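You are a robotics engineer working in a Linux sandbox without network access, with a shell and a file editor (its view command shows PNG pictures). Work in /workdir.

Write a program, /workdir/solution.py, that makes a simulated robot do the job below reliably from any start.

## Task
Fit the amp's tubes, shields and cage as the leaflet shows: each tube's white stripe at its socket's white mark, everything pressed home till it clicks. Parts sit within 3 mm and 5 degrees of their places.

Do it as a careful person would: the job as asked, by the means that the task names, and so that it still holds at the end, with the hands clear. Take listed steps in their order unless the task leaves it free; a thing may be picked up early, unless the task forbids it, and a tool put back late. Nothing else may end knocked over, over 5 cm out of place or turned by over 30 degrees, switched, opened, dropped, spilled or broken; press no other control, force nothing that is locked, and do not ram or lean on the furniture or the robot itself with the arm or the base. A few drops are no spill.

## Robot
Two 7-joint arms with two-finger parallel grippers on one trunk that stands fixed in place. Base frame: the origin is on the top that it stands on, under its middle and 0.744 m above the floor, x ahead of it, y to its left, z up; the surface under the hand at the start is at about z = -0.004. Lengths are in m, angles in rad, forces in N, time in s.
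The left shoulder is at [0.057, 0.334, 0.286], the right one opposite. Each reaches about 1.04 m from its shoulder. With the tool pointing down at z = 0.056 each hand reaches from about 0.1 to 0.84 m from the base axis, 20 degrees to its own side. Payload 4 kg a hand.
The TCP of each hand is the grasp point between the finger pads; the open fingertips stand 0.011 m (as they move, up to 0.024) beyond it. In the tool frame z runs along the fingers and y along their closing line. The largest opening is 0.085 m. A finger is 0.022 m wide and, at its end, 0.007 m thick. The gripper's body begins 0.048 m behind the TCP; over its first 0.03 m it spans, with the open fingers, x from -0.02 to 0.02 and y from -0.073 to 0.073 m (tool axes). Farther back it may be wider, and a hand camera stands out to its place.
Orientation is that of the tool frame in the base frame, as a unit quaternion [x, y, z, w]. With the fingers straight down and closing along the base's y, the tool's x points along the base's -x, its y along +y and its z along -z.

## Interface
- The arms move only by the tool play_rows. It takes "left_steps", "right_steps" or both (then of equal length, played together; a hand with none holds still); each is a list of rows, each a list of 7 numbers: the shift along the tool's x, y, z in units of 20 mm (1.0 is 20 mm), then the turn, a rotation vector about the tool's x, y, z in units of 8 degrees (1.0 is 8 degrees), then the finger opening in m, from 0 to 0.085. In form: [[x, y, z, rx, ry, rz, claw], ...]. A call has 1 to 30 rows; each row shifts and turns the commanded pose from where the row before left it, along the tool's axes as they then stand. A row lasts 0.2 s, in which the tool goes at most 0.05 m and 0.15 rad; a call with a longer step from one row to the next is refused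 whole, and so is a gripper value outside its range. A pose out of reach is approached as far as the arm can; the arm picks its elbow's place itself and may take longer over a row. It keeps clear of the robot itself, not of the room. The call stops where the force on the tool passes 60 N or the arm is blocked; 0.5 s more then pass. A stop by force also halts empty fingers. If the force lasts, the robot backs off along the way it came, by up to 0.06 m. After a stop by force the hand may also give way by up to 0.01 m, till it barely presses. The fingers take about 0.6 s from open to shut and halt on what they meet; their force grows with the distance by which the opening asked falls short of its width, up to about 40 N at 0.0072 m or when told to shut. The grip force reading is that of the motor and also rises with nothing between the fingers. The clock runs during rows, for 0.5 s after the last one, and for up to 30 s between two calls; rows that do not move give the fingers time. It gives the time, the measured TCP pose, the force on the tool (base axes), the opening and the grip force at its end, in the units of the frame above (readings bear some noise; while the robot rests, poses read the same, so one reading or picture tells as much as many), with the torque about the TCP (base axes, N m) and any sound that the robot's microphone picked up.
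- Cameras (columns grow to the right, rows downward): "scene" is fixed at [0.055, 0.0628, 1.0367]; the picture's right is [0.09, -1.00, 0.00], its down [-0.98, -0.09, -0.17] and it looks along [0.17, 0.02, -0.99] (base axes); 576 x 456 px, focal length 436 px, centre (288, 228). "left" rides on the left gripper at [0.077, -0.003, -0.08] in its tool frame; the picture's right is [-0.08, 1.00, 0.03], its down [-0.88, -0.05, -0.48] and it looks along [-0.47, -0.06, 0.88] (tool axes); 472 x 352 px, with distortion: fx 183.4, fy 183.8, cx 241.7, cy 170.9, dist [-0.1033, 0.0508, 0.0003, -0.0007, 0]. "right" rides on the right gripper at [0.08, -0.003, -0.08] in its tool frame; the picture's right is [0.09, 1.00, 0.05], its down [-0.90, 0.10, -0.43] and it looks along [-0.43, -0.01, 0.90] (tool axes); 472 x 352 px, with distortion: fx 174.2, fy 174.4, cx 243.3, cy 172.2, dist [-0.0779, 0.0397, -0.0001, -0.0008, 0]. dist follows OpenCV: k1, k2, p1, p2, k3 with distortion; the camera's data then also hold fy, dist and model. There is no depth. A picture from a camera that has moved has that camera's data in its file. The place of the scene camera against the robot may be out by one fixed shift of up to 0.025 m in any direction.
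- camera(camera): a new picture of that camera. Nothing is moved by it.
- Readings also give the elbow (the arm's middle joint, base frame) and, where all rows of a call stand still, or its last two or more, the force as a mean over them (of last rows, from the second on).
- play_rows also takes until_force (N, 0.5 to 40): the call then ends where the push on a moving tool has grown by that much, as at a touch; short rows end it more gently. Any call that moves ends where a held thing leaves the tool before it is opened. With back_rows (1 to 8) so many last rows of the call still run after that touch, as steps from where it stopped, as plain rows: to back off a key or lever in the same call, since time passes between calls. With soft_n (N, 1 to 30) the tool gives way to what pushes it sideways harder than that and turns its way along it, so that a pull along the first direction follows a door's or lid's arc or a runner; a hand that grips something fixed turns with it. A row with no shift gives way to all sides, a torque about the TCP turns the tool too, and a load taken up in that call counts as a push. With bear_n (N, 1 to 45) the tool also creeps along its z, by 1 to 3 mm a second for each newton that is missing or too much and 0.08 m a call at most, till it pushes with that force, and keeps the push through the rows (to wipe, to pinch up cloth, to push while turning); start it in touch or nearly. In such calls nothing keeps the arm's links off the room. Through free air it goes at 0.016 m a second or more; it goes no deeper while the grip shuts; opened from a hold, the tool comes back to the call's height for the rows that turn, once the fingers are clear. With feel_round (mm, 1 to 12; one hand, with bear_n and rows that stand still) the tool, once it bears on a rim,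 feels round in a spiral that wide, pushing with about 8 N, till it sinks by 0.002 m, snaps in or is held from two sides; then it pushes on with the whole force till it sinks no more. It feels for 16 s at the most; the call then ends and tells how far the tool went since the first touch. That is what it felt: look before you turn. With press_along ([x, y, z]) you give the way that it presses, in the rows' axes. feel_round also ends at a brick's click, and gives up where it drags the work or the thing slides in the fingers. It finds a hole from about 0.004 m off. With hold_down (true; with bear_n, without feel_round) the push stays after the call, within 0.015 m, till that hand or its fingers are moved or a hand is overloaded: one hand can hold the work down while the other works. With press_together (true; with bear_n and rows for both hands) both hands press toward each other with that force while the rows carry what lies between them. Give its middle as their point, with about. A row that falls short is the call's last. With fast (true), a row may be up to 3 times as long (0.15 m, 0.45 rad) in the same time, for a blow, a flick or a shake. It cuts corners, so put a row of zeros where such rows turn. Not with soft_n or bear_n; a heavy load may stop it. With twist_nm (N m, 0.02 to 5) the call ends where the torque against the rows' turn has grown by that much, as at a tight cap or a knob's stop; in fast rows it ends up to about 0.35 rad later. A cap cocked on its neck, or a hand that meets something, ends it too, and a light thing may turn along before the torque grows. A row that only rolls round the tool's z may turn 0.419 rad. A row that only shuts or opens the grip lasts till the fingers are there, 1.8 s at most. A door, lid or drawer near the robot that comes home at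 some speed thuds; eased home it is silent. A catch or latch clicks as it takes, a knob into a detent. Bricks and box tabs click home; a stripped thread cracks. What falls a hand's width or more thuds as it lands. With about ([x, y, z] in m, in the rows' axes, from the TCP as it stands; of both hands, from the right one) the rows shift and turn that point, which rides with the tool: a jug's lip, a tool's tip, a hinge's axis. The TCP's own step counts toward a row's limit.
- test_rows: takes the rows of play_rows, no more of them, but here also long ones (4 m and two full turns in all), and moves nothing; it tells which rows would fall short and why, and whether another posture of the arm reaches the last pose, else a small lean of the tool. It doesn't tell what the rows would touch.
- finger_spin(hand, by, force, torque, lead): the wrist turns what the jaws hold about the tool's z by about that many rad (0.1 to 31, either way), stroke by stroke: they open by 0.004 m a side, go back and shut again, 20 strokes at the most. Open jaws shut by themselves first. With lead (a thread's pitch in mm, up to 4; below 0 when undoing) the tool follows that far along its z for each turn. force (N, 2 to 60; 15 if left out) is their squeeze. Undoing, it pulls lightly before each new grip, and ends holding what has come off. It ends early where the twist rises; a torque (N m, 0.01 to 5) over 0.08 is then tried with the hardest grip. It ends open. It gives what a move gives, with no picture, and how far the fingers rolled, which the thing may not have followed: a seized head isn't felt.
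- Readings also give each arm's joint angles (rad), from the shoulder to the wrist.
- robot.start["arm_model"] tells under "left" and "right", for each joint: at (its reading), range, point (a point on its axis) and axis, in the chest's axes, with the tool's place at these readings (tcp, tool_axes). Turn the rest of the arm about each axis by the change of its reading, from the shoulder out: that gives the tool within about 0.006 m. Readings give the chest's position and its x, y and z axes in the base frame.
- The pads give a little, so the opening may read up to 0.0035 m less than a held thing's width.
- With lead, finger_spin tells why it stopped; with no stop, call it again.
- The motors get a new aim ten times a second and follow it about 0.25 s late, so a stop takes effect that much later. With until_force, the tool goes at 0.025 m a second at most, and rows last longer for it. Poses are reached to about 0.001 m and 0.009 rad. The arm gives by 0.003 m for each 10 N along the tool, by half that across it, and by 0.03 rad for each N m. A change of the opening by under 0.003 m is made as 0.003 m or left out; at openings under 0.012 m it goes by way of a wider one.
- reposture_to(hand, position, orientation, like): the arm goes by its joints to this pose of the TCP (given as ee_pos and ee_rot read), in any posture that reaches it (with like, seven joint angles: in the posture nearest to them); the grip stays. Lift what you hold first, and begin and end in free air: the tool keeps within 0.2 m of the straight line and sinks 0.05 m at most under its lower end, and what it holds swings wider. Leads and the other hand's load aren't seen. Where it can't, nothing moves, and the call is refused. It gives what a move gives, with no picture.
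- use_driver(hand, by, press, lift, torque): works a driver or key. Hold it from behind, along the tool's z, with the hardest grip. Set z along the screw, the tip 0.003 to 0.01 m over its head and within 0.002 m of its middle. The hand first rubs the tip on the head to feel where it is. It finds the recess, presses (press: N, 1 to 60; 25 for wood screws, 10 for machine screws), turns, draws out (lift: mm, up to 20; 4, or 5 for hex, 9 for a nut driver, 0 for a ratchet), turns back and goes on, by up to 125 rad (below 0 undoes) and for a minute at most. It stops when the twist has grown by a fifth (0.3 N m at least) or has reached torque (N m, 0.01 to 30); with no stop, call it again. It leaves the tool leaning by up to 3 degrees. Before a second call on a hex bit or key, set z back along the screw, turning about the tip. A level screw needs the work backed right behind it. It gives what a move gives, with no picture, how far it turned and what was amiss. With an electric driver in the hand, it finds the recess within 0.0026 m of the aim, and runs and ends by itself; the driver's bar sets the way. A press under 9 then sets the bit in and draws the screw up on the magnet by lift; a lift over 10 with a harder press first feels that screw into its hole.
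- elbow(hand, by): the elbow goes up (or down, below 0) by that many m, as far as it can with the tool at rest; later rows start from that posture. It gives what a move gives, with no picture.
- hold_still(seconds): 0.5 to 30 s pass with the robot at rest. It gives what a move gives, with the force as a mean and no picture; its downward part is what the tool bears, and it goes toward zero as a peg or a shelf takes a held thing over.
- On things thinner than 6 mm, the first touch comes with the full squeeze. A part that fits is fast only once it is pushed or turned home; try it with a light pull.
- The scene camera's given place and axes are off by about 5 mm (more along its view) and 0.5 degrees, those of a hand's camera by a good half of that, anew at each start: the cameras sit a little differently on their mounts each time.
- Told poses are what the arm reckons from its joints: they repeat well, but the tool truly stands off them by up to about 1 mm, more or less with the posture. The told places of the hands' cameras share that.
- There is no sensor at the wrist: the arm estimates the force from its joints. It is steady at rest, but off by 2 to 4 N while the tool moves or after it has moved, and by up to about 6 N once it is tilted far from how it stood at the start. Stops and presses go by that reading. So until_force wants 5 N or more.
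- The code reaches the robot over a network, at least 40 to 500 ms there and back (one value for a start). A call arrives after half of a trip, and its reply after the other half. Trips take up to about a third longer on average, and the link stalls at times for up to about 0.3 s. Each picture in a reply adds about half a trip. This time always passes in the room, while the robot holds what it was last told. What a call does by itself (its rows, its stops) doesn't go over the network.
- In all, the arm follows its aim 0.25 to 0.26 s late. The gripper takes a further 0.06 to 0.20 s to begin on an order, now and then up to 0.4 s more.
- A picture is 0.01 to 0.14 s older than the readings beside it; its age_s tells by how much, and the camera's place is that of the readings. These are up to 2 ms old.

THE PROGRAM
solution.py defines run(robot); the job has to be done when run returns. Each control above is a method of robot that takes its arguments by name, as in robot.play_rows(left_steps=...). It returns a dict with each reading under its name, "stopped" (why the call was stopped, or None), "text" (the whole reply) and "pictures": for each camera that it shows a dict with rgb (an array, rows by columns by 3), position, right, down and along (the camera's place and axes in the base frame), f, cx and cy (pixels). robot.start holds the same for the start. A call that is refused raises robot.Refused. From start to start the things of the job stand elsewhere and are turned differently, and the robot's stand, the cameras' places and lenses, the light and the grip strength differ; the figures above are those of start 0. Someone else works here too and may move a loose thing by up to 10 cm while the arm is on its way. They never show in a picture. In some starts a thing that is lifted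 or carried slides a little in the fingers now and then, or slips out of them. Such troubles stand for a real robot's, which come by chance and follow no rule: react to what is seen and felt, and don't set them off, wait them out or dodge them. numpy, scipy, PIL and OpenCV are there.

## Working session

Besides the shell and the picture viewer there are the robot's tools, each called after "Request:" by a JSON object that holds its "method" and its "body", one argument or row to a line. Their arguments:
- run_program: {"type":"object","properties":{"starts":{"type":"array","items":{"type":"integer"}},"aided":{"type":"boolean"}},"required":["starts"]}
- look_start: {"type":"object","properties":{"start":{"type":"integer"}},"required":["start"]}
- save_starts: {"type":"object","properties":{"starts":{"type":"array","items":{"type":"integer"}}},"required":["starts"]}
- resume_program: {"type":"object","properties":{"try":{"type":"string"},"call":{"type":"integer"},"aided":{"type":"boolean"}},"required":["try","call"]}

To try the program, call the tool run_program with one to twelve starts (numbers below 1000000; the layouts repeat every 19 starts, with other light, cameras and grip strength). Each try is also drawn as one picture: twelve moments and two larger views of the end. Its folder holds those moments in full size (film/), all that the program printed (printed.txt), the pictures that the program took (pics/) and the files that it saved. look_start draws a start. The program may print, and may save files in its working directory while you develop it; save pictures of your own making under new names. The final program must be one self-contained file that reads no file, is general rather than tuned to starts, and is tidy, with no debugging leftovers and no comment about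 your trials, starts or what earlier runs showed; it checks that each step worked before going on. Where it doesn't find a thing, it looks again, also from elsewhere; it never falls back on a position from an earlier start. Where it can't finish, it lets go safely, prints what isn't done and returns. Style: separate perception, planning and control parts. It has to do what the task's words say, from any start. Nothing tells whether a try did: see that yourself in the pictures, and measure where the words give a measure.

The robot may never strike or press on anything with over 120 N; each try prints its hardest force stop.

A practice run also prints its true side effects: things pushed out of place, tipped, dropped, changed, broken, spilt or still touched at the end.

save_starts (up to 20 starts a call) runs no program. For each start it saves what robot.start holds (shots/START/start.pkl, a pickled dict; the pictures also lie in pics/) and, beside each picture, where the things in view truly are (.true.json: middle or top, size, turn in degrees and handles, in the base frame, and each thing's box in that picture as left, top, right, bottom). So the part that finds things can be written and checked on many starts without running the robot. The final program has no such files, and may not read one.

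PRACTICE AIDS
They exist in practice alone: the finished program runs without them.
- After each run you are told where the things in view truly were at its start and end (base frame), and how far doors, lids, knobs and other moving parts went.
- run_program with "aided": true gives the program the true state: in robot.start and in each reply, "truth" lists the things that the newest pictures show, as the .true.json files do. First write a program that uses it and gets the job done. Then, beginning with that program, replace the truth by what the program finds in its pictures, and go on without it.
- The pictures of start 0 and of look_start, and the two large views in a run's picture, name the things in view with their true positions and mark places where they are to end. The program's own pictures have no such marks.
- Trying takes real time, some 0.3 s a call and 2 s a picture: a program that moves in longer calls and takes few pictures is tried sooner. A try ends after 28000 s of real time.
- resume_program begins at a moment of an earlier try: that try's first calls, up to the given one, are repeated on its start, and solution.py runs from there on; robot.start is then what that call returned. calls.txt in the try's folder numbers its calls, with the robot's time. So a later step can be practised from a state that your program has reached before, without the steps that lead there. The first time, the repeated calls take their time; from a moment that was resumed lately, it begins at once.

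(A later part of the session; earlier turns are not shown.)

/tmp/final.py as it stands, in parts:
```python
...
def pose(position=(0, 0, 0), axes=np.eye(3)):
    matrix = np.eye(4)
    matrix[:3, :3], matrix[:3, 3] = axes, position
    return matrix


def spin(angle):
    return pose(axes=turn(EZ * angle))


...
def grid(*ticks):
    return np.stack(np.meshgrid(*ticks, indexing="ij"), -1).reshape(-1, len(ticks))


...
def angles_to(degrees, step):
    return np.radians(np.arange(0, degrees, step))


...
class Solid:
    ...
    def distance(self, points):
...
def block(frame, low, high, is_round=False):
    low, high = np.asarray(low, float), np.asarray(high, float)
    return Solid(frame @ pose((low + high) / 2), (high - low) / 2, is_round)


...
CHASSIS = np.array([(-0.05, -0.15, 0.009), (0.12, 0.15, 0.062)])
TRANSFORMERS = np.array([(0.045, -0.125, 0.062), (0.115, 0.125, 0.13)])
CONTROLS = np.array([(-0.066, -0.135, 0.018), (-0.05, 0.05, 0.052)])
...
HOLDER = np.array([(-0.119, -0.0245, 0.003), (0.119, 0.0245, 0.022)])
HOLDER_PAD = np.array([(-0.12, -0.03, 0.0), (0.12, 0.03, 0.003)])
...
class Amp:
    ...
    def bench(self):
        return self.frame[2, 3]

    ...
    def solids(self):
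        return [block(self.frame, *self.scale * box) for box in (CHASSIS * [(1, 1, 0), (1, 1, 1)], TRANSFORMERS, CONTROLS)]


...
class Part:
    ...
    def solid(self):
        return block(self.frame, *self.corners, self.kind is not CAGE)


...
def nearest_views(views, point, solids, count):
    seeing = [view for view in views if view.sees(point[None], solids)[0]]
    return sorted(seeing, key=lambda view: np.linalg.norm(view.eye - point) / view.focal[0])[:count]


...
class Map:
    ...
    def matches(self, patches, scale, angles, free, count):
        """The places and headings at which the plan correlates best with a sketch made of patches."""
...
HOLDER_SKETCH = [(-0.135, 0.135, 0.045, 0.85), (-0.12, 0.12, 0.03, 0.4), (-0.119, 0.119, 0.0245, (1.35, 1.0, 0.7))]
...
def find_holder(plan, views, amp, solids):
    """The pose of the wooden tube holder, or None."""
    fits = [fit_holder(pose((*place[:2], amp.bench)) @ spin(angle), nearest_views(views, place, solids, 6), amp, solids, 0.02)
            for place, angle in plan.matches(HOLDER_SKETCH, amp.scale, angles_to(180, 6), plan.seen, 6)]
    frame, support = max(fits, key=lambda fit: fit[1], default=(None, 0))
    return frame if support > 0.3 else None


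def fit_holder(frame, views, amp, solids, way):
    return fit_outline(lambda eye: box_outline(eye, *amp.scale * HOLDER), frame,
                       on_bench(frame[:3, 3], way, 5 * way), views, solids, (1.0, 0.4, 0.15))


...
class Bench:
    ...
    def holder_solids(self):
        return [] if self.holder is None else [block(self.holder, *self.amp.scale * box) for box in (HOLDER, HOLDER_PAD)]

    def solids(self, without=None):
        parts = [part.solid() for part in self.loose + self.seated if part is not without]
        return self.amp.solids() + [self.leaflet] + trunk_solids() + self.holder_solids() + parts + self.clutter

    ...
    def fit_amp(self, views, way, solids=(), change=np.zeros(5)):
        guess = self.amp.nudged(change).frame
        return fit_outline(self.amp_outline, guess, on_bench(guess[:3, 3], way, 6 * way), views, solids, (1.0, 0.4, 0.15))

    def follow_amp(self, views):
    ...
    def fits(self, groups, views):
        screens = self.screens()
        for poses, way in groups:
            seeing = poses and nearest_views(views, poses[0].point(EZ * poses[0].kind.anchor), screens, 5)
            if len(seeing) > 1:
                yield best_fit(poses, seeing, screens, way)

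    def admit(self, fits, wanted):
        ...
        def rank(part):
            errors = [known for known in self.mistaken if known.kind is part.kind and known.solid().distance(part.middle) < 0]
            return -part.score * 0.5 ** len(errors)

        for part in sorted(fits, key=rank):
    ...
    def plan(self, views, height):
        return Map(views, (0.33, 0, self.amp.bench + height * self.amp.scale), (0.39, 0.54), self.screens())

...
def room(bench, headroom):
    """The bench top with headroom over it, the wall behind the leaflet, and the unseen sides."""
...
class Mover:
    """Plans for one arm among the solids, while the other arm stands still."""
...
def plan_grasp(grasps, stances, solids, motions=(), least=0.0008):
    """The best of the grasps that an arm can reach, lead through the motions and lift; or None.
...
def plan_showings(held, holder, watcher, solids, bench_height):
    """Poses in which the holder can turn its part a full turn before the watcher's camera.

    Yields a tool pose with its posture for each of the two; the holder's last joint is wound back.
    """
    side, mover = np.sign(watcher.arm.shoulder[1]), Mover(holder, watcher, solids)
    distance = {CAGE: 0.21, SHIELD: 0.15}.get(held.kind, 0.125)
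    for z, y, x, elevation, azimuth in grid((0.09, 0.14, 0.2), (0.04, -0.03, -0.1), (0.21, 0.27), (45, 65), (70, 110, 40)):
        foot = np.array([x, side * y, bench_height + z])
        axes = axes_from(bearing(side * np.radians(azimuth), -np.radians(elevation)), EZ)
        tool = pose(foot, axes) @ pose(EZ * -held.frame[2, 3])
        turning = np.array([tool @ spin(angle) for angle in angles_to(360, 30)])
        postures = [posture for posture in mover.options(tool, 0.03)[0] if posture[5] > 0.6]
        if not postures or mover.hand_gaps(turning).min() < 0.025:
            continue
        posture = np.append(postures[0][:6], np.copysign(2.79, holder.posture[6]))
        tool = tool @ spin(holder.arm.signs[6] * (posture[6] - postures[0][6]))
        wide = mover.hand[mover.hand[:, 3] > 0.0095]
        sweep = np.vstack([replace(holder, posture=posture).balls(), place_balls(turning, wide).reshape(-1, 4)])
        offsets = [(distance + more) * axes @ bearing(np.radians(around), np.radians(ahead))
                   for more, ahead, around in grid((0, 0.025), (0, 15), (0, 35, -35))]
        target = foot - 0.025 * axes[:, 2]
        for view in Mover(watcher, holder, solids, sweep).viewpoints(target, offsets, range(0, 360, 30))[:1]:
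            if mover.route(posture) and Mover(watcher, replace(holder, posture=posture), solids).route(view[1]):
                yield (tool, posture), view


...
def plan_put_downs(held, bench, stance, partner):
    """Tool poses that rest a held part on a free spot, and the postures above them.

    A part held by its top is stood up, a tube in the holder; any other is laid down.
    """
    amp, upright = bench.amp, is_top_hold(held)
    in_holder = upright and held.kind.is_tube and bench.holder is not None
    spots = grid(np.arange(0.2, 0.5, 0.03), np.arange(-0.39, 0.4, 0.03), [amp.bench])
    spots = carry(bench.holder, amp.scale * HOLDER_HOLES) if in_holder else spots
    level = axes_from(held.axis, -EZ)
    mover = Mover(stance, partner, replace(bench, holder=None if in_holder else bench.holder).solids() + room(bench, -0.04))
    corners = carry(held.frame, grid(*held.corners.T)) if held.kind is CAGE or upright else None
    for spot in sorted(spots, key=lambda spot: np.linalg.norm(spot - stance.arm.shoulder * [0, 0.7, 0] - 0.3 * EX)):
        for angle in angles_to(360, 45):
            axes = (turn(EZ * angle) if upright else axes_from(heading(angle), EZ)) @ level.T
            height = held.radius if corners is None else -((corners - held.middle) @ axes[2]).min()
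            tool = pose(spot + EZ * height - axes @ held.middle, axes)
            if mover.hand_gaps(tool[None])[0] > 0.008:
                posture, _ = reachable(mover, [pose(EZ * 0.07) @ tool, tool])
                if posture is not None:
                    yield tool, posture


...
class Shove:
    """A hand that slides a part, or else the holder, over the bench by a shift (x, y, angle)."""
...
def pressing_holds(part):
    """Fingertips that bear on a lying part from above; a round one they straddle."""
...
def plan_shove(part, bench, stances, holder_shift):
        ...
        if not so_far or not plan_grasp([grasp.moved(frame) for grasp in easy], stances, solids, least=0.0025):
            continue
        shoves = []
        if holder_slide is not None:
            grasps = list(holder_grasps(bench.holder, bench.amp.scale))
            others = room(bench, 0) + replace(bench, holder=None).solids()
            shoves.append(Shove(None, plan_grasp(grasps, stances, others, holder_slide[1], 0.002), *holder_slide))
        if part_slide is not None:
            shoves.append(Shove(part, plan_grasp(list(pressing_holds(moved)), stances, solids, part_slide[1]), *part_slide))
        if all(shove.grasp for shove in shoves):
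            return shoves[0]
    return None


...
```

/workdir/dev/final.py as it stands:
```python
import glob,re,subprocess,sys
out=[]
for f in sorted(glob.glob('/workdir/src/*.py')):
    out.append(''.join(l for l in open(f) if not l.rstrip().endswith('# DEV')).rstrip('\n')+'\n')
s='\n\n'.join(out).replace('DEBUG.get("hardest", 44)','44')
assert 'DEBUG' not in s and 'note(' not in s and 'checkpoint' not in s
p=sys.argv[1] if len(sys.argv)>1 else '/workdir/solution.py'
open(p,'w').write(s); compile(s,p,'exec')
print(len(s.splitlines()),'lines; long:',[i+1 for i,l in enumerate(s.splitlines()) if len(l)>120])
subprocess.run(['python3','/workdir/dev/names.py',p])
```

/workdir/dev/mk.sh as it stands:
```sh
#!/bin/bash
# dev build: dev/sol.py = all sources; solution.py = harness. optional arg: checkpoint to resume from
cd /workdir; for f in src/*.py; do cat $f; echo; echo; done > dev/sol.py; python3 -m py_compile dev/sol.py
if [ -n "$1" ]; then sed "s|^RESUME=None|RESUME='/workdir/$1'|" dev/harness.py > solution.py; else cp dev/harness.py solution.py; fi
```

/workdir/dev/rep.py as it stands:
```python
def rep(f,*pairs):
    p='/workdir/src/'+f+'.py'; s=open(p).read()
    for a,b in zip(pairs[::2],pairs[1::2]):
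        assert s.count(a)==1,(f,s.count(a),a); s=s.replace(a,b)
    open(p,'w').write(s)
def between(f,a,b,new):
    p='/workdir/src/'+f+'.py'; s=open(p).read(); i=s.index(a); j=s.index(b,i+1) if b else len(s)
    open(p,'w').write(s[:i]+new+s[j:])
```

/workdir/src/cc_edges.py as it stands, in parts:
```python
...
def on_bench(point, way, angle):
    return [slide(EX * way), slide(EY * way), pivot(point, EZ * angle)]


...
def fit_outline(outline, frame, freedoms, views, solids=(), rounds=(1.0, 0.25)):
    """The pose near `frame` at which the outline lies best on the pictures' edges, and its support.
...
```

```bash
cd /workdir && cat > /tmp/e.py <<'EOF'
exec(open('dev/rep.py').read())
rep('b_kit','''        return [block(self.frame, *self.scale * box) for box in (CHASSIS * [(1, 1, 0), (1, 1, 1)], TRANSFORMERS, CONTROLS)]
''','''        boxes = CHASSIS * [(1, 1, 0), (1, 1, 1)], TRANSFORMERS, CONTROLS
        return [block(self.frame, *self.scale * box) for box in boxes]
''')
rep('f_bench','''    fits = [fit_holder(pose((*place[:2], amp.bench)) @ spin(angle), nearest_views(views, place, solids, 6), amp, solids, 0.02)
            for place, angle in plan.matches(HOLDER_SKETCH, amp.scale, angles_to(180, 6), plan.seen, 6)]
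''','''    fits = []
    for place, angle in plan.matches(HOLDER_SKETCH, amp.scale, angles_to(180, 6), plan.seen, 6):
        guess = pose((*place[:2], amp.bench)) @ spin(angle)
        fits.append(fit_holder(guess, nearest_views(views, place, solids, 6), amp, solids, 0.02))
''','''        return [] if self.holder is None else [block(self.holder, *self.amp.scale * box) for box in (HOLDER, HOLDER_PAD)]
''','''        boxes = () if self.holder is None else (HOLDER, HOLDER_PAD)
        return [block(self.holder, *self.amp.scale * box) for box in boxes]
''','''        return fit_outline(self.amp_outline, guess, on_bench(guess[:3, 3], way, 6 * way), views, solids, (1.0, 0.4, 0.15))
''','''        freedoms = on_bench(guess[:3, 3], way, 6 * way)
        return fit_outline(self.amp_outline, guess, freedoms, views, solids, (1.0, 0.4, 0.15))
''','''            errors = [known for known in self.mistaken if known.kind is part.kind and known.solid().distance(part.middle) < 0]
            return -part.score * 0.5 ** len(errors)
''','''            errors = sum(known.kind is part.kind and known.solid().distance(part.middle) < 0 for known in self.mistaken)
            return -part.score * 0.5 ** errors
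''')
rep('p_grasp','''    for z, y, x, elevation, azimuth in grid((0.09, 0.14, 0.2), (0.04, -0.03, -0.1), (0.21, 0.27), (45, 65), (70, 110, 40)):
''','''    for z, y, x, elevation, azimuth in grid((0.09, 0.14, 0.2), (0.04, -0.03, -0.1), (0.21, 0.27),
                                            (45, 65), (70, 110, 40)):
''','''    mover = Mover(stance, partner, replace(bench, holder=None if in_holder else bench.holder).solids() + room(bench, -0.04))
''','''    solids = replace(bench, holder=None if in_holder else bench.holder).solids()
    mover = Mover(stance, partner, solids + room(bench, -0.04))
''')
rep('q_shove','''            shoves.append(Shove(part, plan_grasp(list(pressing_holds(moved)), stances, solids, part_slide[1]), *part_slide))
''','''            holds = list(pressing_holds(moved))
            shoves.append(Shove(part, plan_grasp(holds, stances, solids, part_slide[1]), *part_slide))
''')
EOF
python3 /tmp/e.py && grep -n "def fit_outline" -A3 src/cc_edges.py && python3 dev/final.py && dev/mk.sh && python3 dev/final.py
```

```text
143:def fit_outline(outline, frame, freedoms, views, solids=(), rounds=(1.0, 0.25)):
144-    """The pose near `frame` at which the outline lies best on the pictures' edges, and its support.
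145-
146-    Views that may have drifted are brought into line with it.
undefined {}
unused {}
long []
2930 lines; long: []
undefined {}
unused {}
long []
2930 lines; long: []
```

Request:
{"method": "run_program", "body": {
  "starts": [70,71,72,73,74,75,76,77,78,79,80,81],
  "aided": false
}}

```text
start 70: the program ran to its end; ended at 3465 s after 1581 calls; force stops 0; side effects: none; picture: runs/033_start70/film.png
truly, at the start (base frame, m): preamp tube middle [0.136, 0.209, 0.008], turned -59.0 degrees; preamp tube middle [0.266, 0.406, 0.008], turned -123.0 degrees; power tube middle [0.218, 0.322, 0.05], turned -46.0 degrees; rectifier tube middle [0.28, 0.325, 0.054], turned -3.0 degrees; tube shield middle [0.149, -0.026, 0.012], turned -42.0 degrees; tube shield middle [0.095, -0.165, 0.012], turned 96.0 degrees; tube cage middle [0.584, -0.117, 0.02], turned 80.0 degrees; amp chassis middle [0.336, 0.096, 0.06], turned -85.0 degrees; soapbar pickup middle [0.37, 0.522, 0.005], turned 13.0 degrees; black tone knob middle [0.369, 0.414, 0.0], turned -99.0 degrees; leaflet middle [0.548, 0.245, 0.119], turned -87.0 degrees; gold volume knob middle [0.307, 0.463, 0.0], turned -110.0 degrees; soapbar pickup middle [0.253, 0.543, 0.005], turned 65.0 degrees; black tone knob middle [0.223, 0.453, 0.0], turned -102.0 degrees; tube holder middle [0.249, 0.324, 0.004], turned -88.0 degrees; gold volume knob middle [0.177, 0.429, 0.0], turned -128.0 degrees
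truly, at the end (base frame, m): preamp tube middle [0.303, 0.141, 0.097], turned -85.0 degrees; preamp tube middle [0.298, 0.207, 0.097], turned -85.0 degrees; power tube middle [0.31, 0.057, 0.106], turned -85.0 degrees; rectifier tube middle [0.315, -0.005, 0.11], turned -86.0 degrees; tube shield middle [0.298, 0.207, 0.099], turned -113.0 degrees; tube shield middle [0.303, 0.141, 0.099], turned 83.0 degrees; tube cage middle [0.312, 0.026, 0.114], turned -85.0 degrees; black tone knob middle [0.369, 0.414, 0.0], turned -99.0 degrees; leaflet middle [0.548, 0.245, 0.119], turned -87.0 degrees; gold volume knob middle [0.307, 0.463, 0.0], turned -110.0 degrees; soapbar pickup middle [0.37, 0.522, 0.005], turned 13.0 degrees; tube holder middle [0.249, 0.324, 0.004], turned -68.0 degrees; soapbar pickup middle [0.253, 0.543, 0.005], turned 65.0 degrees; gold volume knob middle [0.177, 0.429, 0.0], turned -128.0 degrees; patch plug middle [0.197, -0.555, -0.001], turned -85.0 degrees; amp chassis middle [0.335, 0.096, 0.06], turned -85.0 degrees
Setback: the preamp tube is not where it was expected.
Setback: lifting the preamp tube was stopped: stopped in row 5 (left hand): the held thing left the tool; the commanded pose is now the measured one.
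The preamp tube has slipped out of the left hand.
Setback: the preamp tube is not where it was expected.
Setback: the power tube did not click home.
Setback: the left arm was stopped: stopped (left hand): the held thing left the tool; the commanded pose is now the measured one.
The shield has slipped out of the left hand.
Setback: the shield does not go onto its seat.
Setback: the shield does not go onto its seat.
Setback: the right arm was stopped: stopped (right hand): the held thing left the tool; the commanded pose is now the measured one.
The shield has slipped out of the right hand.
Setback: the left hand can't get at the cage.
Setback: the cage has slid in the fingers.
All parts have clicked home.

start 71: the program ran to its end; ended at 2941 s after 1425 calls; force stops 0; side effects: none; picture: runs/033_start71/film.png
truly, at the start (base frame, m): preamp tube middle [0.13, 0.153, 0.011], turned -43.0 degrees; preamp tube middle [0.46, 0.248, 0.011], turned -99.0 degrees; power tube middle [0.29, 0.185, 0.051], turned 60.0 degrees; rectifier tube middle [0.232, 0.246, 0.013], turned 75.0 degrees; tube shield middle [0.158, -0.162, 0.015], turned 68.0 degrees; tube shield middle [0.226, -0.339, 0.015], turned -150.0 degrees; tube cage middle [0.463, -0.326, 0.023], turned 93.0 degrees; amp chassis middle [0.369, -0.048, 0.059], turned -86.0 degrees; leaflet middle [0.594, 0.025, 0.121], turned -88.0 degrees; tube holder middle [0.267, 0.167, 0.008], turned -53.0 degrees; black tone knob middle [0.39, 0.305, 0.006], turned -47.0 degrees
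truly, at the end (base frame, m): preamp tube middle [0.339, -0.007, 0.093], turned -87.0 degrees; preamp tube middle [0.335, 0.053, 0.093], turned -86.0 degrees; power tube middle [0.345, -0.084, 0.102], turned -86.0 degrees; rectifier tube middle [0.349, -0.141, 0.105], turned -84.0 degrees; tube shield middle [0.335, 0.053, 0.095], turned -56.0 degrees; tube shield middle [0.339, -0.007, 0.095], turned -26.0 degrees; tube cage middle [0.347, -0.112, 0.109], turned -85.0 degrees; soapbar pickup middle [0.398, 0.427, 0.011], turned 26.0 degrees; soapbar pickup middle [0.309, 0.436, 0.011], turned 3.0 degrees; gold volume knob middle [0.339, 0.349, 0.006], turned -103.0 degrees; black tone knob middle [0.39, 0.305, 0.006], turned -47.0 degrees; black tone knob middle [0.276, 0.342, 0.006], turned -97.0 degrees; soapbar pickup middle [0.185, 0.433, 0.011], turned -22.0 degrees; gold volume knob middle [0.164, 0.337, 0.006], turned -64.0 degrees; tube holder middle [0.267, 0.167, 0.008], turned -53.0 degrees
Setback: the cage does not go onto its seat.
Setback: the cage does not go onto its seat.
Setback: the cage does not go onto its seat.
Setback: the cage does not go onto its seat.
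Setback: the cage does not go onto its seat.
All parts have clicked home.

start 72: the program ran to its end; ended at 2647 s after 988 calls; force stops 0; side effects: none; picture: runs/033_start72/film.png
truly, at the start (base frame, m): preamp tube middle [0.182, 0.223, 0.01], turned -106.0 degrees; preamp tube middle [0.456, 0.219, 0.01], turned 165.0 degrees; power tube middle [0.316, 0.271, 0.011], turned -92.0 degrees; rectifier tube middle [0.233, 0.303, 0.052], turned 61.0 degrees; tube shield middle [0.315, -0.197, 0.014], turned -19.0 degrees; tube shield middle [0.189, -0.223, 0.014], turned 108.0 degrees; tube cage middle [0.456, -0.269, 0.021], turned 16.0 degrees; leaflet middle [0.595, 0.054, 0.137], turned -86.0 degrees; black tone knob middle [0.401, 0.392, 0.004], turned -85.0 degrees; amp chassis middle [0.344, 0.036, 0.058], turned -86.0 degrees; tube holder middle [0.261, 0.309, 0.007], turned -79.0 degrees; gold volume knob middle [0.322, 0.416, 0.004], turned -113.0 degrees; soapbar pickup middle [0.371, 0.485, 0.01], turned -12.0 degrees
truly, at the end (base frame, m): preamp tube middle [0.315, 0.077, 0.091], turned -85.0 degrees; power tube middle [0.32, 0.001, 0.099], turned -86.0 degrees; rectifier tube middle [0.324, -0.056, 0.103], turned -86.0 degrees; tube shield middle [0.311, 0.137, 0.093], turned -26.0 degrees; tube shield middle [0.315, 0.077, 0.093], turned 154.0 degrees; tube cage middle [0.322, -0.027, 0.107], turned -85.0 degrees; soapbar pickup middle [0.28, 0.517, 0.01], turned -17.0 degrees; tube holder middle [0.261, 0.309, 0.007], turned -59.0 degrees; soapbar pickup middle [0.179, 0.488, 0.01], turned -37.0 degrees; gold volume knob middle [0.138, 0.365, 0.004], turned -105.0 degrees
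Setback: the right hand can't get at the preamp tube.
All parts have clicked home.

start 73: the program ran to its end; ended at 2009 s after 859 calls; force stops 0; side effects: none; picture: runs/033_start73/film.png
truly, at the start (base frame, m): preamp tube middle [0.295, 0.41, 0.006], turned 18.0 degrees; preamp tube middle [0.514, 0.41, 0.006], turned 119.0 degrees; power tube middle [0.362, 0.406, 0.007], turned -119.0 degrees; rectifier tube middle [0.341, 0.325, 0.047], turned 144.0 degrees; tube shield middle [0.108, 0.038, 0.01], turned -157.0 degrees; tube shield middle [0.134, -0.155, 0.01], turned 29.0 degrees; tube cage middle [0.37, -0.133, 0.017], turned -28.0 degrees; soapbar pickup middle [0.453, 0.587, 0.006], turned 4.0 degrees; soapbar pickup middle [0.364, 0.601, 0.006], turned 22.0 degrees; gold volume knob middle [0.379, 0.488, 0.0], turned -66.0 degrees; soapbar pickup middle [0.263, 0.601, 0.006], turned 21.0 degrees; black tone knob middle [0.283, 0.518, 0.0], turned -123.0 degrees; amp chassis middle [0.369, 0.098, 0.053], turned -90.0 degrees; black tone knob middle [0.448, 0.424, 0.0], turned -70.0 degrees; leaflet middle [0.58, 0.051, 0.125], turned -91.0 degrees; gold volume knob middle [0.197, 0.488, 0.0], turned -137.0 degrees
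truly, at the end (base frame, m): preamp tube middle [0.344, 0.141, 0.086], turned -90.0 degrees; preamp tube middle [0.344, 0.2, 0.086], turned -90.0 degrees; power tube middle [0.343, 0.065, 0.094], turned -89.0 degrees; rectifier tube middle [0.343, 0.009, 0.097], turned -92.0 degrees; tube shield middle [0.344, 0.141, 0.088], turned 118.0 degrees; tube shield middle [0.344, 0.2, 0.088], turned 120.0 degrees; tube cage middle [0.343, 0.037, 0.101], turned -91.0 degrees; tube holder middle [0.369, 0.326, 0.003], turned -88.0 degrees; black tone knob middle [0.448, 0.424, 0.0], turned -70.0 degrees; gold volume knob middle [0.379, 0.488, 0.0], turned -66.0 degrees; black tone knob middle [0.283, 0.518, 0.0], turned -123.0 degrees; soapbar pickup middle [0.453, 0.587, 0.006], turned 4.0 degrees; soapbar pickup middle [0.364, 0.601, 0.006], turned 22.0 degrees; gold volume knob middle [0.197, 0.488, 0.0], turned -137.0 degrees; soapbar pickup middle [0.263, 0.601, 0.006], turned 21.0 degrees; patch plug middle [0.175, -0.539, -0.001], turned -90.0 degrees
All parts have clicked home.

start 74: the program ran to its end; ended at 2653 s after 1278 calls; force stops 0; side effects: none; picture: runs/033_start74/film.png
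truly, at the start (base frame, m): preamp tube middle [0.153, 0.16, 0.008], turned 134.0 degrees; preamp tube middle [0.444, 0.192, 0.008], turned -158.0 degrees; power tube middle [0.31, 0.271, 0.009], turned -98.0 degrees; rectifier tube middle [0.248, 0.162, 0.009], turned -98.0 degrees; tube shield middle [0.177, -0.12, 0.012], turned 67.0 degrees; tube shield middle [0.051, -0.204, 0.012], turned 68.0 degrees; tube cage middle [0.3, -0.335, 0.019], turned 148.0 degrees; leaflet middle [0.577, -0.008, 0.129], turned -88.0 degrees; amp chassis middle [0.344, -0.023, 0.056], turned -95.0 degrees; tube holder middle [0.306, 0.218, 0.004], turned -88.0 degrees; black tone knob middle [0.361, 0.35, 0.002], turned -82.0 degrees; black tone knob middle [0.262, 0.329, 0.002], turned -113.0 degrees; gold volume knob middle [0.314, 0.389, 0.002], turned -132.0 degrees; soapbar pickup middle [0.399, 0.448, 0.008], turned 17.0 degrees; gold volume knob middle [0.196, 0.34, 0.002], turned -73.0 degrees
truly, at the end (base frame, m): preamp tube middle [0.325, 0.084, 0.09], turned -93.0 degrees; power tube middle [0.314, -0.054, 0.099], turned -95.0 degrees; rectifier tube middle [0.31, -0.112, 0.102], turned -95.0 degrees; tube shield middle [0.325, 0.084, 0.092], turned -83.0 degrees; tube shield middle [0.321, 0.023, 0.092], turned 56.0 degrees; tube cage middle [0.312, -0.083, 0.107], turned -94.0 degrees; soapbar pickup middle [0.399, 0.448, 0.008], turned 17.0 degrees; black tone knob middle [0.361, 0.35, 0.002], turned -82.0 degrees; gold volume knob middle [0.314, 0.389, 0.002], turned -132.0 degrees; soapbar pickup middle [0.275, 0.472, 0.008], turned 3.0 degrees; black tone knob middle [0.262, 0.329, 0.002], turned -113.0 degrees; gold volume knob middle [0.196, 0.34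, 0.002], turned -73.0 degrees; tube holder middle [0.295, 0.219, 0.004], turned -108.0 degrees; soapbar pickup middle [0.185, 0.475, 0.008], turned -42.0 degrees
Setback: the right hand did not get its grip.
Setback: the left arm was stopped: stopped (left hand): the held thing left the tool; the commanded pose is now the measured one.
The shield has slipped out of the left hand.
Setback: the cage does not go onto its seat.
Setback: the cage has slid in the fingers.
All parts have clicked home.

start 75: the program ran to its end; ended at 3916 s after 1644 calls; force stops 0; side effects: none; picture: runs/033_start75/film.png
truly, at the start (base frame, m): preamp tube middle [0.218, 0.22, 0.008], turned 75.0 degrees; preamp tube middle [0.463, 0.197, 0.008], turned -88.0 degrees; power tube middle [0.381, 0.253, 0.052], turned 55.0 degrees; rectifier tube middle [0.237, 0.11, 0.01], turned -25.0 degrees; tube shield middle [0.217, -0.161, 0.012], turned -89.0 degrees; tube shield middle [0.189, -0.325, 0.012], turned -10.0 degrees; tube cage middle [0.425, -0.34, 0.021], turned 83.0 degrees; amp chassis middle [0.364, 0.012, 0.062], turned -88.0 degrees; tube holder middle [0.349, 0.256, 0.004], turned -94.0 degrees; leaflet middle [0.624, 0.028, 0.115], turned -89.0 degrees; black tone knob middle [0.398, 0.373, 0.0], turned -77.0 degrees; black tone knob middle [0.287, 0.351, 0.0], turned -66.0 degrees; gold volume knob middle [0.339, 0.42, 0.0], turned -114.0 degrees; gold volume knob middle [0.241, 0.4, 0.0], turned -132.0 degrees
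truly, at the end (base frame, m): preamp tube middle [0.33, 0.125, 0.099], turned -89.0 degrees; preamp tube middle [0.332, 0.057, 0.099], turned -88.0 degrees; power tube middle [0.335, -0.029, 0.109], turned -89.0 degrees; rectifier tube middle [0.338, -0.093, 0.113], turned -87.0 degrees; tube shield middle [0.33, 0.125, 0.102], turned 20.0 degrees; tube shield middle [0.332, 0.057, 0.102], turned 139.0 degrees; tube cage middle [0.337, -0.061, 0.117], turned -88.0 degrees; soapbar pickup middle [0.282, 0.484, 0.006], turned -10.0 degrees; tube holder middle [0.349, 0.257, 0.004], turned -75.0 degrees; gold volume knob middle [0.241, 0.4, 0.0], turned -132.0 degrees; soapbar pickup middle [0.202, 0.484, 0.006], turned -14.0 degrees
Setback: the preamp tube does not go onto its seat.
Setback: the left arm was stopped: stopped (left hand): the held thing left the tool; the commanded pose is now the measured one.
The shield has slipped out of the left hand.
Setback: the shield does not go onto its seat.
Setback: the right hand was stopped as it turned: stopped in row 5 (right hand): the held thing left the tool; the commanded pose is now the measured one.
The shield has slipped out of the right hand.
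Setback: the shield does not go onto its seat.
Setback: the right hand was stopped as it turned: stopped in row 5 (right hand): the held thing left the tool; the commanded pose is now the measured one.
The shield has slipped out of the right hand.
Setback: the right hand can't get at the shield.
Setback: the right arm was stopped: stopped (right hand): the held thing left the tool; the commanded pose is now the measured one.
The shield has slipped out of the right hand.
All parts have clicked home.

start 76: the program ran to its end; ended at 8749 s after 3514 calls; force stops 0; side effects: none; picture: runs/033_start76/film.png
truly, at the start (base frame, m): preamp tube middle [0.183, 0.219, 0.01], turned -36.0 degrees; preamp tube middle [0.474, 0.3, 0.01], turned 171.0 degrees; power tube middle [0.377, 0.225, 0.011], turned 122.0 degrees; rectifier tube middle [0.305, 0.272, 0.052], turned 63.0 degrees; tube shield middle [0.223, -0.033, 0.014], turned 39.0 degrees; tube shield middle [0.167, -0.234, 0.014], turned -9.0 degrees; tube cage middle [0.417, -0.272, 0.021], turned 111.0 degrees; amp chassis middle [0.394, 0.014, 0.057], turned -90.0 degrees; leaflet middle [0.619, 0.025, 0.126], turned -90.0 degrees; tube holder middle [0.332, 0.278, 0.007], turned -78.0 degrees; black tone knob middle [0.437, 0.385, 0.004], turned -61.0 degrees; gold volume knob middle [0.343, 0.424, 0.004], turned -95.0 degrees
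truly, at the end (base frame, m): preamp tube middle [0.368, 0.116, 0.09], turned -90.0 degrees; preamp tube middle [0.368, 0.056, 0.09], turned -90.0 degrees; power tube middle [0.368, -0.019, 0.099], turned -89.0 degrees; rectifier tube middle [0.369, -0.076, 0.102], turned -91.0 degrees; tube shield middle [0.368, 0.116, 0.092], turned 30.0 degrees; tube shield middle [0.368, 0.056, 0.092], turned 24.0 degrees; tube cage middle [0.368, -0.048, 0.106], turned 90.0 degrees; gold volume knob middle [0.343, 0.424, 0.004], turned -95.0 degrees; black tone knob middle [0.437, 0.385, 0.004], turned -61.0 degrees; black tone knob middle [0.288, 0.412, 0.004], turned -110.0 degrees; soapbar pickup middle [0.307, 0.501, 0.011], turned 13.0 degrees; soapbar pickup middle [0.376, 0.541, 0.011], turned 41.0 degrees; tube holder middle [0.332, 0.278, 0.007], turned -78.0 degrees; gold volume knob middle [0.194, 0.417, 0.004], turned -122.0 degrees; soapbar pickup middle [0.176, 0.515, 0.011], turned -21.0 degrees; patch plug middle [0.254, -0.617, 0.003], turned -84.0 degrees
Setback: the preamp tube is not where it was expected.
Setback: lifting the shield was stopped: stopped in row 6 (left hand): the held thing left the tool; the commanded pose is now the measured one.
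The shield has slipped out of the left hand.
Setback: the right arm was stopped: stopped (right hand): the held thing left the tool; the commanded pose is now the measured one.
The shield has slipped out of the right hand.
Setback: no shield is in sight.
Setback: the shield is not where it was expected.
Setback: no shield is in sight.
Setback: lifting the shield was stopped: stopped in row 6 (right hand): the held thing left the tool; the commanded pose is now the measured one.
The shield has slipped out of the right hand.
Setback: there is no room to grasp the cage.
Setback: the left arm refused a move: it found no way there; nothing moved.
Setback: the left arm refused a move: it found no way there; nothing moved.
Setback: the left arm refused a move: it found no way there; nothing moved.
Setback: there is no room to grasp the cage.
Setback: there is no room to grasp the cage.
Setback: there is no room to grasp the cage.
Setback: there is no room to grasp the cage.
Setback: there is no room to grasp the cage.
Setback: there is no room to grasp the cage.
Setback: there is no room to grasp the cage.
Setback: there is no room to grasp the cage.
Setback: there is no room to grasp the cage.
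Setback: the left arm refused a move: it found no way there; nothing moved.
Setback: the right arm was stopped: stopped (right hand): the held thing left the tool; the commanded pose is now the measured one.
The cage has slipped out of the right hand.
All parts have clicked home.

start 77: the program ran to its end; ended at 4856 s after 2015 calls; force stops 0; side effects: none; picture: runs/033_start77/film.png
truly, at the start (base frame, m): preamp tube middle [0.22, 0.229, 0.011], turned -82.0 degrees; preamp tube middle [0.537, 0.163, 0.011], turned -15.0 degrees; power tube middle [0.446, 0.203, 0.012], turned 43.0 degrees; rectifier tube middle [0.362, 0.194, 0.013], turned 87.0 degrees; tube shield middle [0.168, -0.172, 0.015], turned -83.0 degrees; tube shield middle [0.191, -0.298, 0.015], turned 30.0 degrees; tube cage middle [0.337, -0.325, 0.024], turned 167.0 degrees; leaflet middle [0.569, -0.163, 0.119], turned -97.0 degrees; amp chassis middle [0.362, -0.094, 0.063], turned -96.0 degrees; tube holder middle [0.398, 0.124, 0.008], turned -87.0 degrees; gold volume knob middle [0.364, 0.25, 0.004], turned -125.0 degrees; black tone knob middle [0.495, 0.239, 0.004], turned -52.0 degrees; black tone knob middle [0.34, 0.293, 0.004], turned -105.0 degrees; gold volume knob middle [0.231, 0.316, 0.004], turned -74.0 degrees
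truly, at the end (base frame, m): preamp tube middle [0.339, -0.045, 0.099], turned -96.0 degrees; preamp tube middle [0.345, 0.02, 0.099], turned -96.0 degrees; power tube middle [0.331, -0.127, 0.108], turned -96.0 degrees; rectifier tube middle [0.324, -0.188, 0.111], turned -96.0 degrees; tube shield middle [0.345, 0.02, 0.101], turned -24.0 degrees; tube shield middle [0.077, -0.077, 0.036], turned -143.0 degrees; tube cage middle [0.337, -0.325, 0.024], turned 167.0 degrees; soapbar pickup middle [0.407, 0.394, 0.01], turned -2.0 degrees; soapbar pickup middle [0.295, 0.411, 0.01], turned -26.0 degrees; soapbar pickup middle [0.491, 0.354, 0.01], turned -50.0 degrees; black tone knob middle [0.34, 0.293, 0.004], turned -105.0 degrees; gold volume knob middle [0.364, 0.25, 0.004], turned -125.0 degrees; gold volume knob middle [0.231, 0.316, 0.004], turned -74.0 degrees; black tone knob middle [0.495, 0.239, 0.004], turned -52.0 degrees; leaflet middle [0.569, -0.163, 0.119], turned -97.0 degrees; amp chassis middle [0.362, -0.094, 0.063], turned -96.0 degrees
Setback: the right arm was stopped: stopped (right hand): the held thing left the tool; the commanded pose is now the measured one.
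The shield has slipped out of the right hand.
Setback: the right hand was stopped as it turned: stopped in row 5 (right hand): the held thing left the tool; the commanded pose is now the measured one.
The shield has slipped out of the right hand.
Setback: the right arm was stopped: stopped (right hand): the held thing left the tool; the commanded pose is now the measured one.
The shield has slipped out of the right hand.
Setback: there is no room to grasp the shield.
Setback: there is no room to grasp the shield.
Setback: there is no room to grasp the shield.
Setback: there is no room to grasp the shield.
Setback: there is no room to grasp the shield.
Setback: there is no room to grasp the shield.
Setback: there is no room to grasp the shield.
Setback: there is no room to grasp the shield.
Setback: there is no room to grasp the shield.
Setback: there is no room to grasp the shield.
Setback: there is no room to grasp the shield.
Setback: there is no room to grasp the shield.
Setback: there is no room to grasp the shield.
Setback: there is no room to grasp the shield.
Setback: there is no room to grasp the shield.
Not fitted: shield, cage

start 78: the program ran to its end; ended at 2515 s after 1160 calls; force stops 0; side effects: none; picture: runs/033_start78/film.png
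truly, at the start (base frame, m): preamp tube middle [0.224, 0.352, 0.006], turned -90.0 degrees; preamp tube middle [0.47, 0.286, 0.036], turned -147.0 degrees; power tube middle [0.413, 0.295, 0.045], turned 178.0 degrees; rectifier tube middle [0.528, 0.277, 0.049], turned -3.0 degrees; tube shield middle [0.105, -0.12, 0.01], turned 60.0 degrees; tube shield middle [0.112, -0.212, 0.01], turned 39.0 degrees; tube cage middle [0.376, -0.154, 0.017], turned 19.0 degrees; tube holder middle [0.442, 0.291, 0.002], turned -99.0 degrees; gold volume knob middle [0.483, 0.461, 0.0], turned -51.0 degrees; black tone knob middle [0.541, 0.433, 0.0], turned -52.0 degrees; amp chassis middle [0.39, 0.076, 0.054], turned -96.0 degrees; black tone knob middle [0.35, 0.499, 0.0], turned -72.0 degrees; soapbar pickup middle [0.412, 0.534, 0.006], turned 3.0 degrees; gold volume knob middle [0.258, 0.489, 0.0], turned -89.0 degrees; soapbar pickup middle [0.512, 0.56, 0.006], turned -34.0 degrees; leaflet middle [0.64, 0.05, 0.117], turned -96.0 degrees
truly, at the end (base frame, m): preamp tube middle [0.368, 0.122, 0.088], turned -98.0 degrees; preamp tube middle [0.374, 0.183, 0.088], turned -95.0 degrees; power tube middle [0.36, 0.045, 0.097], turned -95.0 degrees; rectifier tube middle [0.353, -0.013, 0.1], turned -95.0 degrees; tube shield middle [0.374, 0.183, 0.09], turned -7.0 degrees; tube shield middle [0.368, 0.122, 0.09], turned -7.0 degrees; tube cage middle [0.357, 0.016, 0.104], turned -96.0 degrees; black tone knob middle [0.35, 0.499, 0.0], turned -72.0 degrees; gold volume knob middle [0.483, 0.461, 0.0], turned -51.0 degrees; tube holder middle [0.441, 0.29, 0.002], turned -99.0 degrees; soapbar pickup middle [0.412, 0.534, 0.006], turned 3.0 degrees; gold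 volume knob middle [0.258, 0.489, 0.0], turned -89.0 degrees; black tone knob middle [0.541, 0.433, 0.0], turned -52.0 degrees; soapbar pickup middle [0.301, 0.576, 0.006], turned -20.0 degrees; soapbar pickup middle [0.512, 0.56, 0.006], turned -34.0 degrees
Setback: the left hand did not get its grip.
All parts have clicked home.

start 79: the program ran to its end; ended at 3239 s after 1473 calls; force stops 0; side effects: none; picture: runs/033_start79/film.png
truly, at the start (base frame, m): preamp tube middle [0.181, 0.127, 0.01], turned -79.0 degrees; preamp tube middle [0.42, 0.255, 0.01], turned 121.0 degrees; power tube middle [0.376, 0.276, 0.012], turned -38.0 degrees; rectifier tube middle [0.324, 0.177, 0.058], turned -28.0 degrees; tube shield middle [0.144, -0.128, 0.015], turned 147.0 degrees; tube shield middle [0.215, -0.327, 0.015], turned -125.0 degrees; tube cage middle [0.402, -0.381, 0.023], turned 18.0 degrees; amp chassis middle [0.379, -0.069, 0.064], turned -101.0 degrees; tube holder middle [0.356, 0.176, 0.007], turned -92.0 degrees; leaflet middle [0.611, -0.088, 0.121], turned -98.0 degrees; gold volume knob middle [0.276, 0.285, 0.003], turned -40.0 degrees; gold volume knob middle [0.398, 0.331, 0.003], turned -87.0 degrees; black tone knob middle [0.341, 0.364, 0.003], turned -143.0 degrees
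truly, at the end (base frame, m): preamp tube middle [0.359, -0.015, 0.102], turned -100.0 degrees; power tube middle [0.343, -0.1, 0.112], turned -100.0 degrees; rectifier tube middle [0.331, -0.164, 0.116], turned -102.0 degrees; tube shield middle [0.359, -0.015, 0.105], turned 94.0 degrees; tube shield middle [0.371, 0.052, 0.105], turned 145.0 degrees; tube cage middle [0.337, -0.132, 0.12], turned -101.0 degrees; soapbar pickup middle [0.413, 0.407, 0.009], turned -1.0 degrees; black tone knob middle [0.341, 0.364, 0.003], turned -143.0 degrees; gold volume knob middle [0.398, 0.331, 0.003], turned -87.0 degrees; soapbar pickup middle [0.276, 0.436, 0.009], turned -61.0 degrees; soapbar pickup middle [0.504, 0.429, 0.009], turned -10.0 degrees; black tone knob middle [0.513, 0.337, 0.003], turned -105.0 degrees; gold volume knob middle [0.276, 0.285, 0.003], turned -40.0 degrees; tube holder middle [0.356, 0.176, 0.007], turned -92.0 degrees
Setback: the left arm was stopped: stopped (left hand): the held thing left the tool; the commanded pose is now the measured one.
The shield has slipped out of the left hand.
Setback: the shield has swung round in the fingers.
Setback: the left arm was stopped: stopped (left hand): the held thing left the tool; the commanded pose is now the measured one.
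The shield has slipped out of the left hand.
Setback: there is no room to grasp the shield.
Setback: there is no room to grasp the shield.
Setback: there is no room to grasp the shield.
Setback: the right hand can't get at the shield.
Setback: the shield does not go onto its seat.
Setback: the shield does not go onto its seat.
All parts have clicked home.

start 80: the program ran to its end; ended at 2675 s after 1188 calls; force stops 0; side effects: none; picture: runs/033_start80/film.png
truly, at the start (base frame, m): preamp tube middle [0.224, 0.274, 0.012], turned -111.0 degrees; preamp tube middle [0.534, 0.214, 0.012], turned 101.0 degrees; power tube middle [0.42, 0.165, 0.013], turned 68.0 degrees; rectifier tube middle [0.289, 0.221, 0.056], turned -160.0 degrees; tube shield middle [0.104, -0.105, 0.016], turned -74.0 degrees; tube shield middle [0.112, -0.221, 0.016], turned 95.0 degrees; tube cage middle [0.336, -0.278, 0.024], turned 51.0 degrees; amp chassis middle [0.348, -0.033, 0.061], turned -95.0 degrees; tube holder middle [0.319, 0.219, 0.008], turned -94.0 degrees; leaflet middle [0.554, -0.071, 0.129], turned -95.0 degrees; gold volume knob middle [0.402, 0.286, 0.005], turned -63.0 degrees; black tone knob middle [0.476, 0.333, 0.005], turned -123.0 degrees; black tone knob middle [0.347, 0.364, 0.005], turned -92.0 degrees; soapbar pickup middle [0.451, 0.422, 0.012], turned -13.0 degrees; gold volume knob middle [0.296, 0.393, 0.005], turned -104.0 degrees; soapbar pickup middle [0.362, 0.46, 0.012], turned 4.0 degrees
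truly, at the end (base frame, m): preamp tube middle [0.324, 0.013, 0.096], turned -95.0 degrees; preamp tube middle [0.33, 0.076, 0.096], turned -95.0 degrees; power tube middle [0.317, -0.066, 0.105], turned -95.0 degrees; rectifier tube middle [0.311, -0.125, 0.109], turned -96.0 degrees; tube shield middle [0.33, 0.076, 0.098], turned 145.0 degrees; tube shield middle [0.324, 0.013, 0.1], turned -102.0 degrees; tube cage middle [0.314, -0.096, 0.113], turned -96.0 degrees; soapbar pickup middle [0.362, 0.46, 0.012], turned 4.0 degrees; soapbar pickup middle [0.451, 0.422, 0.012], turned -13.0 degrees; black tone knob middle [0.347, 0.364, 0.005], turned -92.0 degrees; gold volume knob middle [0.296, 0.393, 0.005], turned -104.0 degrees; gold volume knob middle [0.402, 0.286, 0.005], turned -63.0 degrees; black tone knob middle [0.476, 0.333, 0.005], turned -123.0 degrees; soapbar pickup middle [0.232, 0.463, 0.012], turned -18.0 degrees; tube holder middle [0.302, 0.213, 0.008], turned -84.0 degrees
Setback: the preamp tube has moved.
Setback: the stripe of the preamp tube is not seen.
Setback: lifting the power tube was stopped: stopped in row 6 (left hand): the held thing left the tool; the commanded pose is now the measured one.
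The power tube has slipped out of the left hand.
Setback: the right hand was stopped as it turned: stopped in row 1 (right hand): the held thing left the tool; the commanded pose is now the measured one.
The shield has slipped out of the right hand.
All parts have clicked home.

start 81: the program ran to its end; ended at 2009 s after 840 calls; force stops 0; side effects: none; picture: runs/033_start81/film.png
truly, at the start (base frame, m): preamp tube middle [0.166, 0.315, 0.008], turned -167.0 degrees; preamp tube middle [0.425, 0.369, 0.008], turned 90.0 degrees; power tube middle [0.395, 0.288, 0.048], turned 27.0 degrees; rectifier tube middle [0.315, 0.255, 0.01], turned 89.0 degrees; tube shield middle [0.183, -0.004, 0.012], turned -162.0 degrees; tube shield middle [0.257, -0.221, 0.012], turned -85.0 degrees; tube cage middle [0.409, -0.272, 0.02], turned -64.0 degrees; soapbar pickup middle [0.483, 0.473, 0.007], turned -31.0 degrees; black tone knob middle [0.408, 0.412, 0.001], turned -106.0 degrees; tube holder middle [0.365, 0.293, 0.004], turned -100.0 degrees; gold volume knob middle [0.344, 0.41, 0.001], turned -86.0 degrees; soapbar pickup middle [0.354, 0.518, 0.007], turned 8.0 degrees; black tone knob middle [0.301, 0.379, 0.001], turned -72.0 degrees; amp chassis middle [0.36, 0.007, 0.057], turned -92.0 degrees; soapbar pickup middle [0.254, 0.498, 0.007], turned 12.0 degrees; leaflet middle [0.594, 0.017, 0.123], turned -94.0 degrees
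truly, at the end (base frame, m): preamp tube middle [0.334, 0.052, 0.092], turned -92.0 degrees; power tube middle [0.331, -0.027, 0.101], turned -91.0 degrees; rectifier tube middle [0.33, -0.087, 0.104], turned -92.0 degrees; tube shield middle [0.335, 0.114, 0.094], turned -31.0 degrees; tube shield middle [0.334, 0.052, 0.094], turned -32.0 degrees; tube cage middle [0.331, -0.057, 0.108], turned -92.0 degrees; black tone knob middle [0.408, 0.412, 0.001], turned -106.0 degrees; gold volume knob middle [0.344, 0.41, 0.001], turned -86.0 degrees; black tone knob middle [0.301, 0.379, 0.001], turned -72.0 degrees; tube holder middle [0.365, 0.293, 0.004], turned -100.0 degrees; soapbar pickup middle [0.354, 0.518, 0.007], turned 8.0 degrees; soapbar pickup middle [0.483, 0.473, 0.007], turned -31.0 degrees; soapbar pickup middle [0.254, 0.498, 0.007], turned 12.0 degrees; gold volume knob middle [0.202, 0.464, 0.001], turned -50.0 degrees
Setback: the rectifier is not where it was expected.
All parts have clicked home.
```

```bash
cd /workdir && cp solution.py dev/final_033.py && ls runs/033_start77 runs/033_start77/film | head -40; head -5 runs/033_start77/calls.txt; ls runs/033_start77/pics | wc -l; for r in runs/030_* runs/029_* runs/028_*; do echo $r $(grep -c "slipped out" $r/printed.txt) $(grep "slipped out" $r/printed.txt | awk '{print $2}' | tr '\n' ' '); done; df -h /workdir | tail -1
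```

```text
runs/033_start77:
calls.txt
film
film.png
pics
printed.txt
solution.py

runs/033_start77/film:
00_0s.png
01_79s.png
02_215s.png
03_448s.png
04_850s.png
05_1167s.png
06_1788s.png
07_2445s.png
08_3172s.png
09_3710s.png
10_4338s.png
11_4856s.png
1 2.7 s reposture_to
2 5.9 s reposture_to
3 9.1 s reposture_to
4 9.4 s camera
5 11.7 s reposture_to
1256
runs/030_start39 0
runs/030_start42 1 shield
runs/030_start44 5 rectifier shield shield shield shield
runs/030_start55 0
runs/030_start56 0
runs/030_start58 1 shield
runs/030_start62 0
runs/030_start64 1 shield
runs/030_start65 1 shield
runs/030_start66 4 shield shield cage cage
runs/030_start67 1 power
runs/030_start68 2 rectifier shield
runs/029_start1 0
runs/029_start3 0
runs/029_start4 0
runs/028_start1 0
runs/028_start2 0
runs/028_start3 0
runs/028_start4 0
runs/028_start5 0
runs/028_start59 0
/dev/vda        252G   24G   59G  29% /
```

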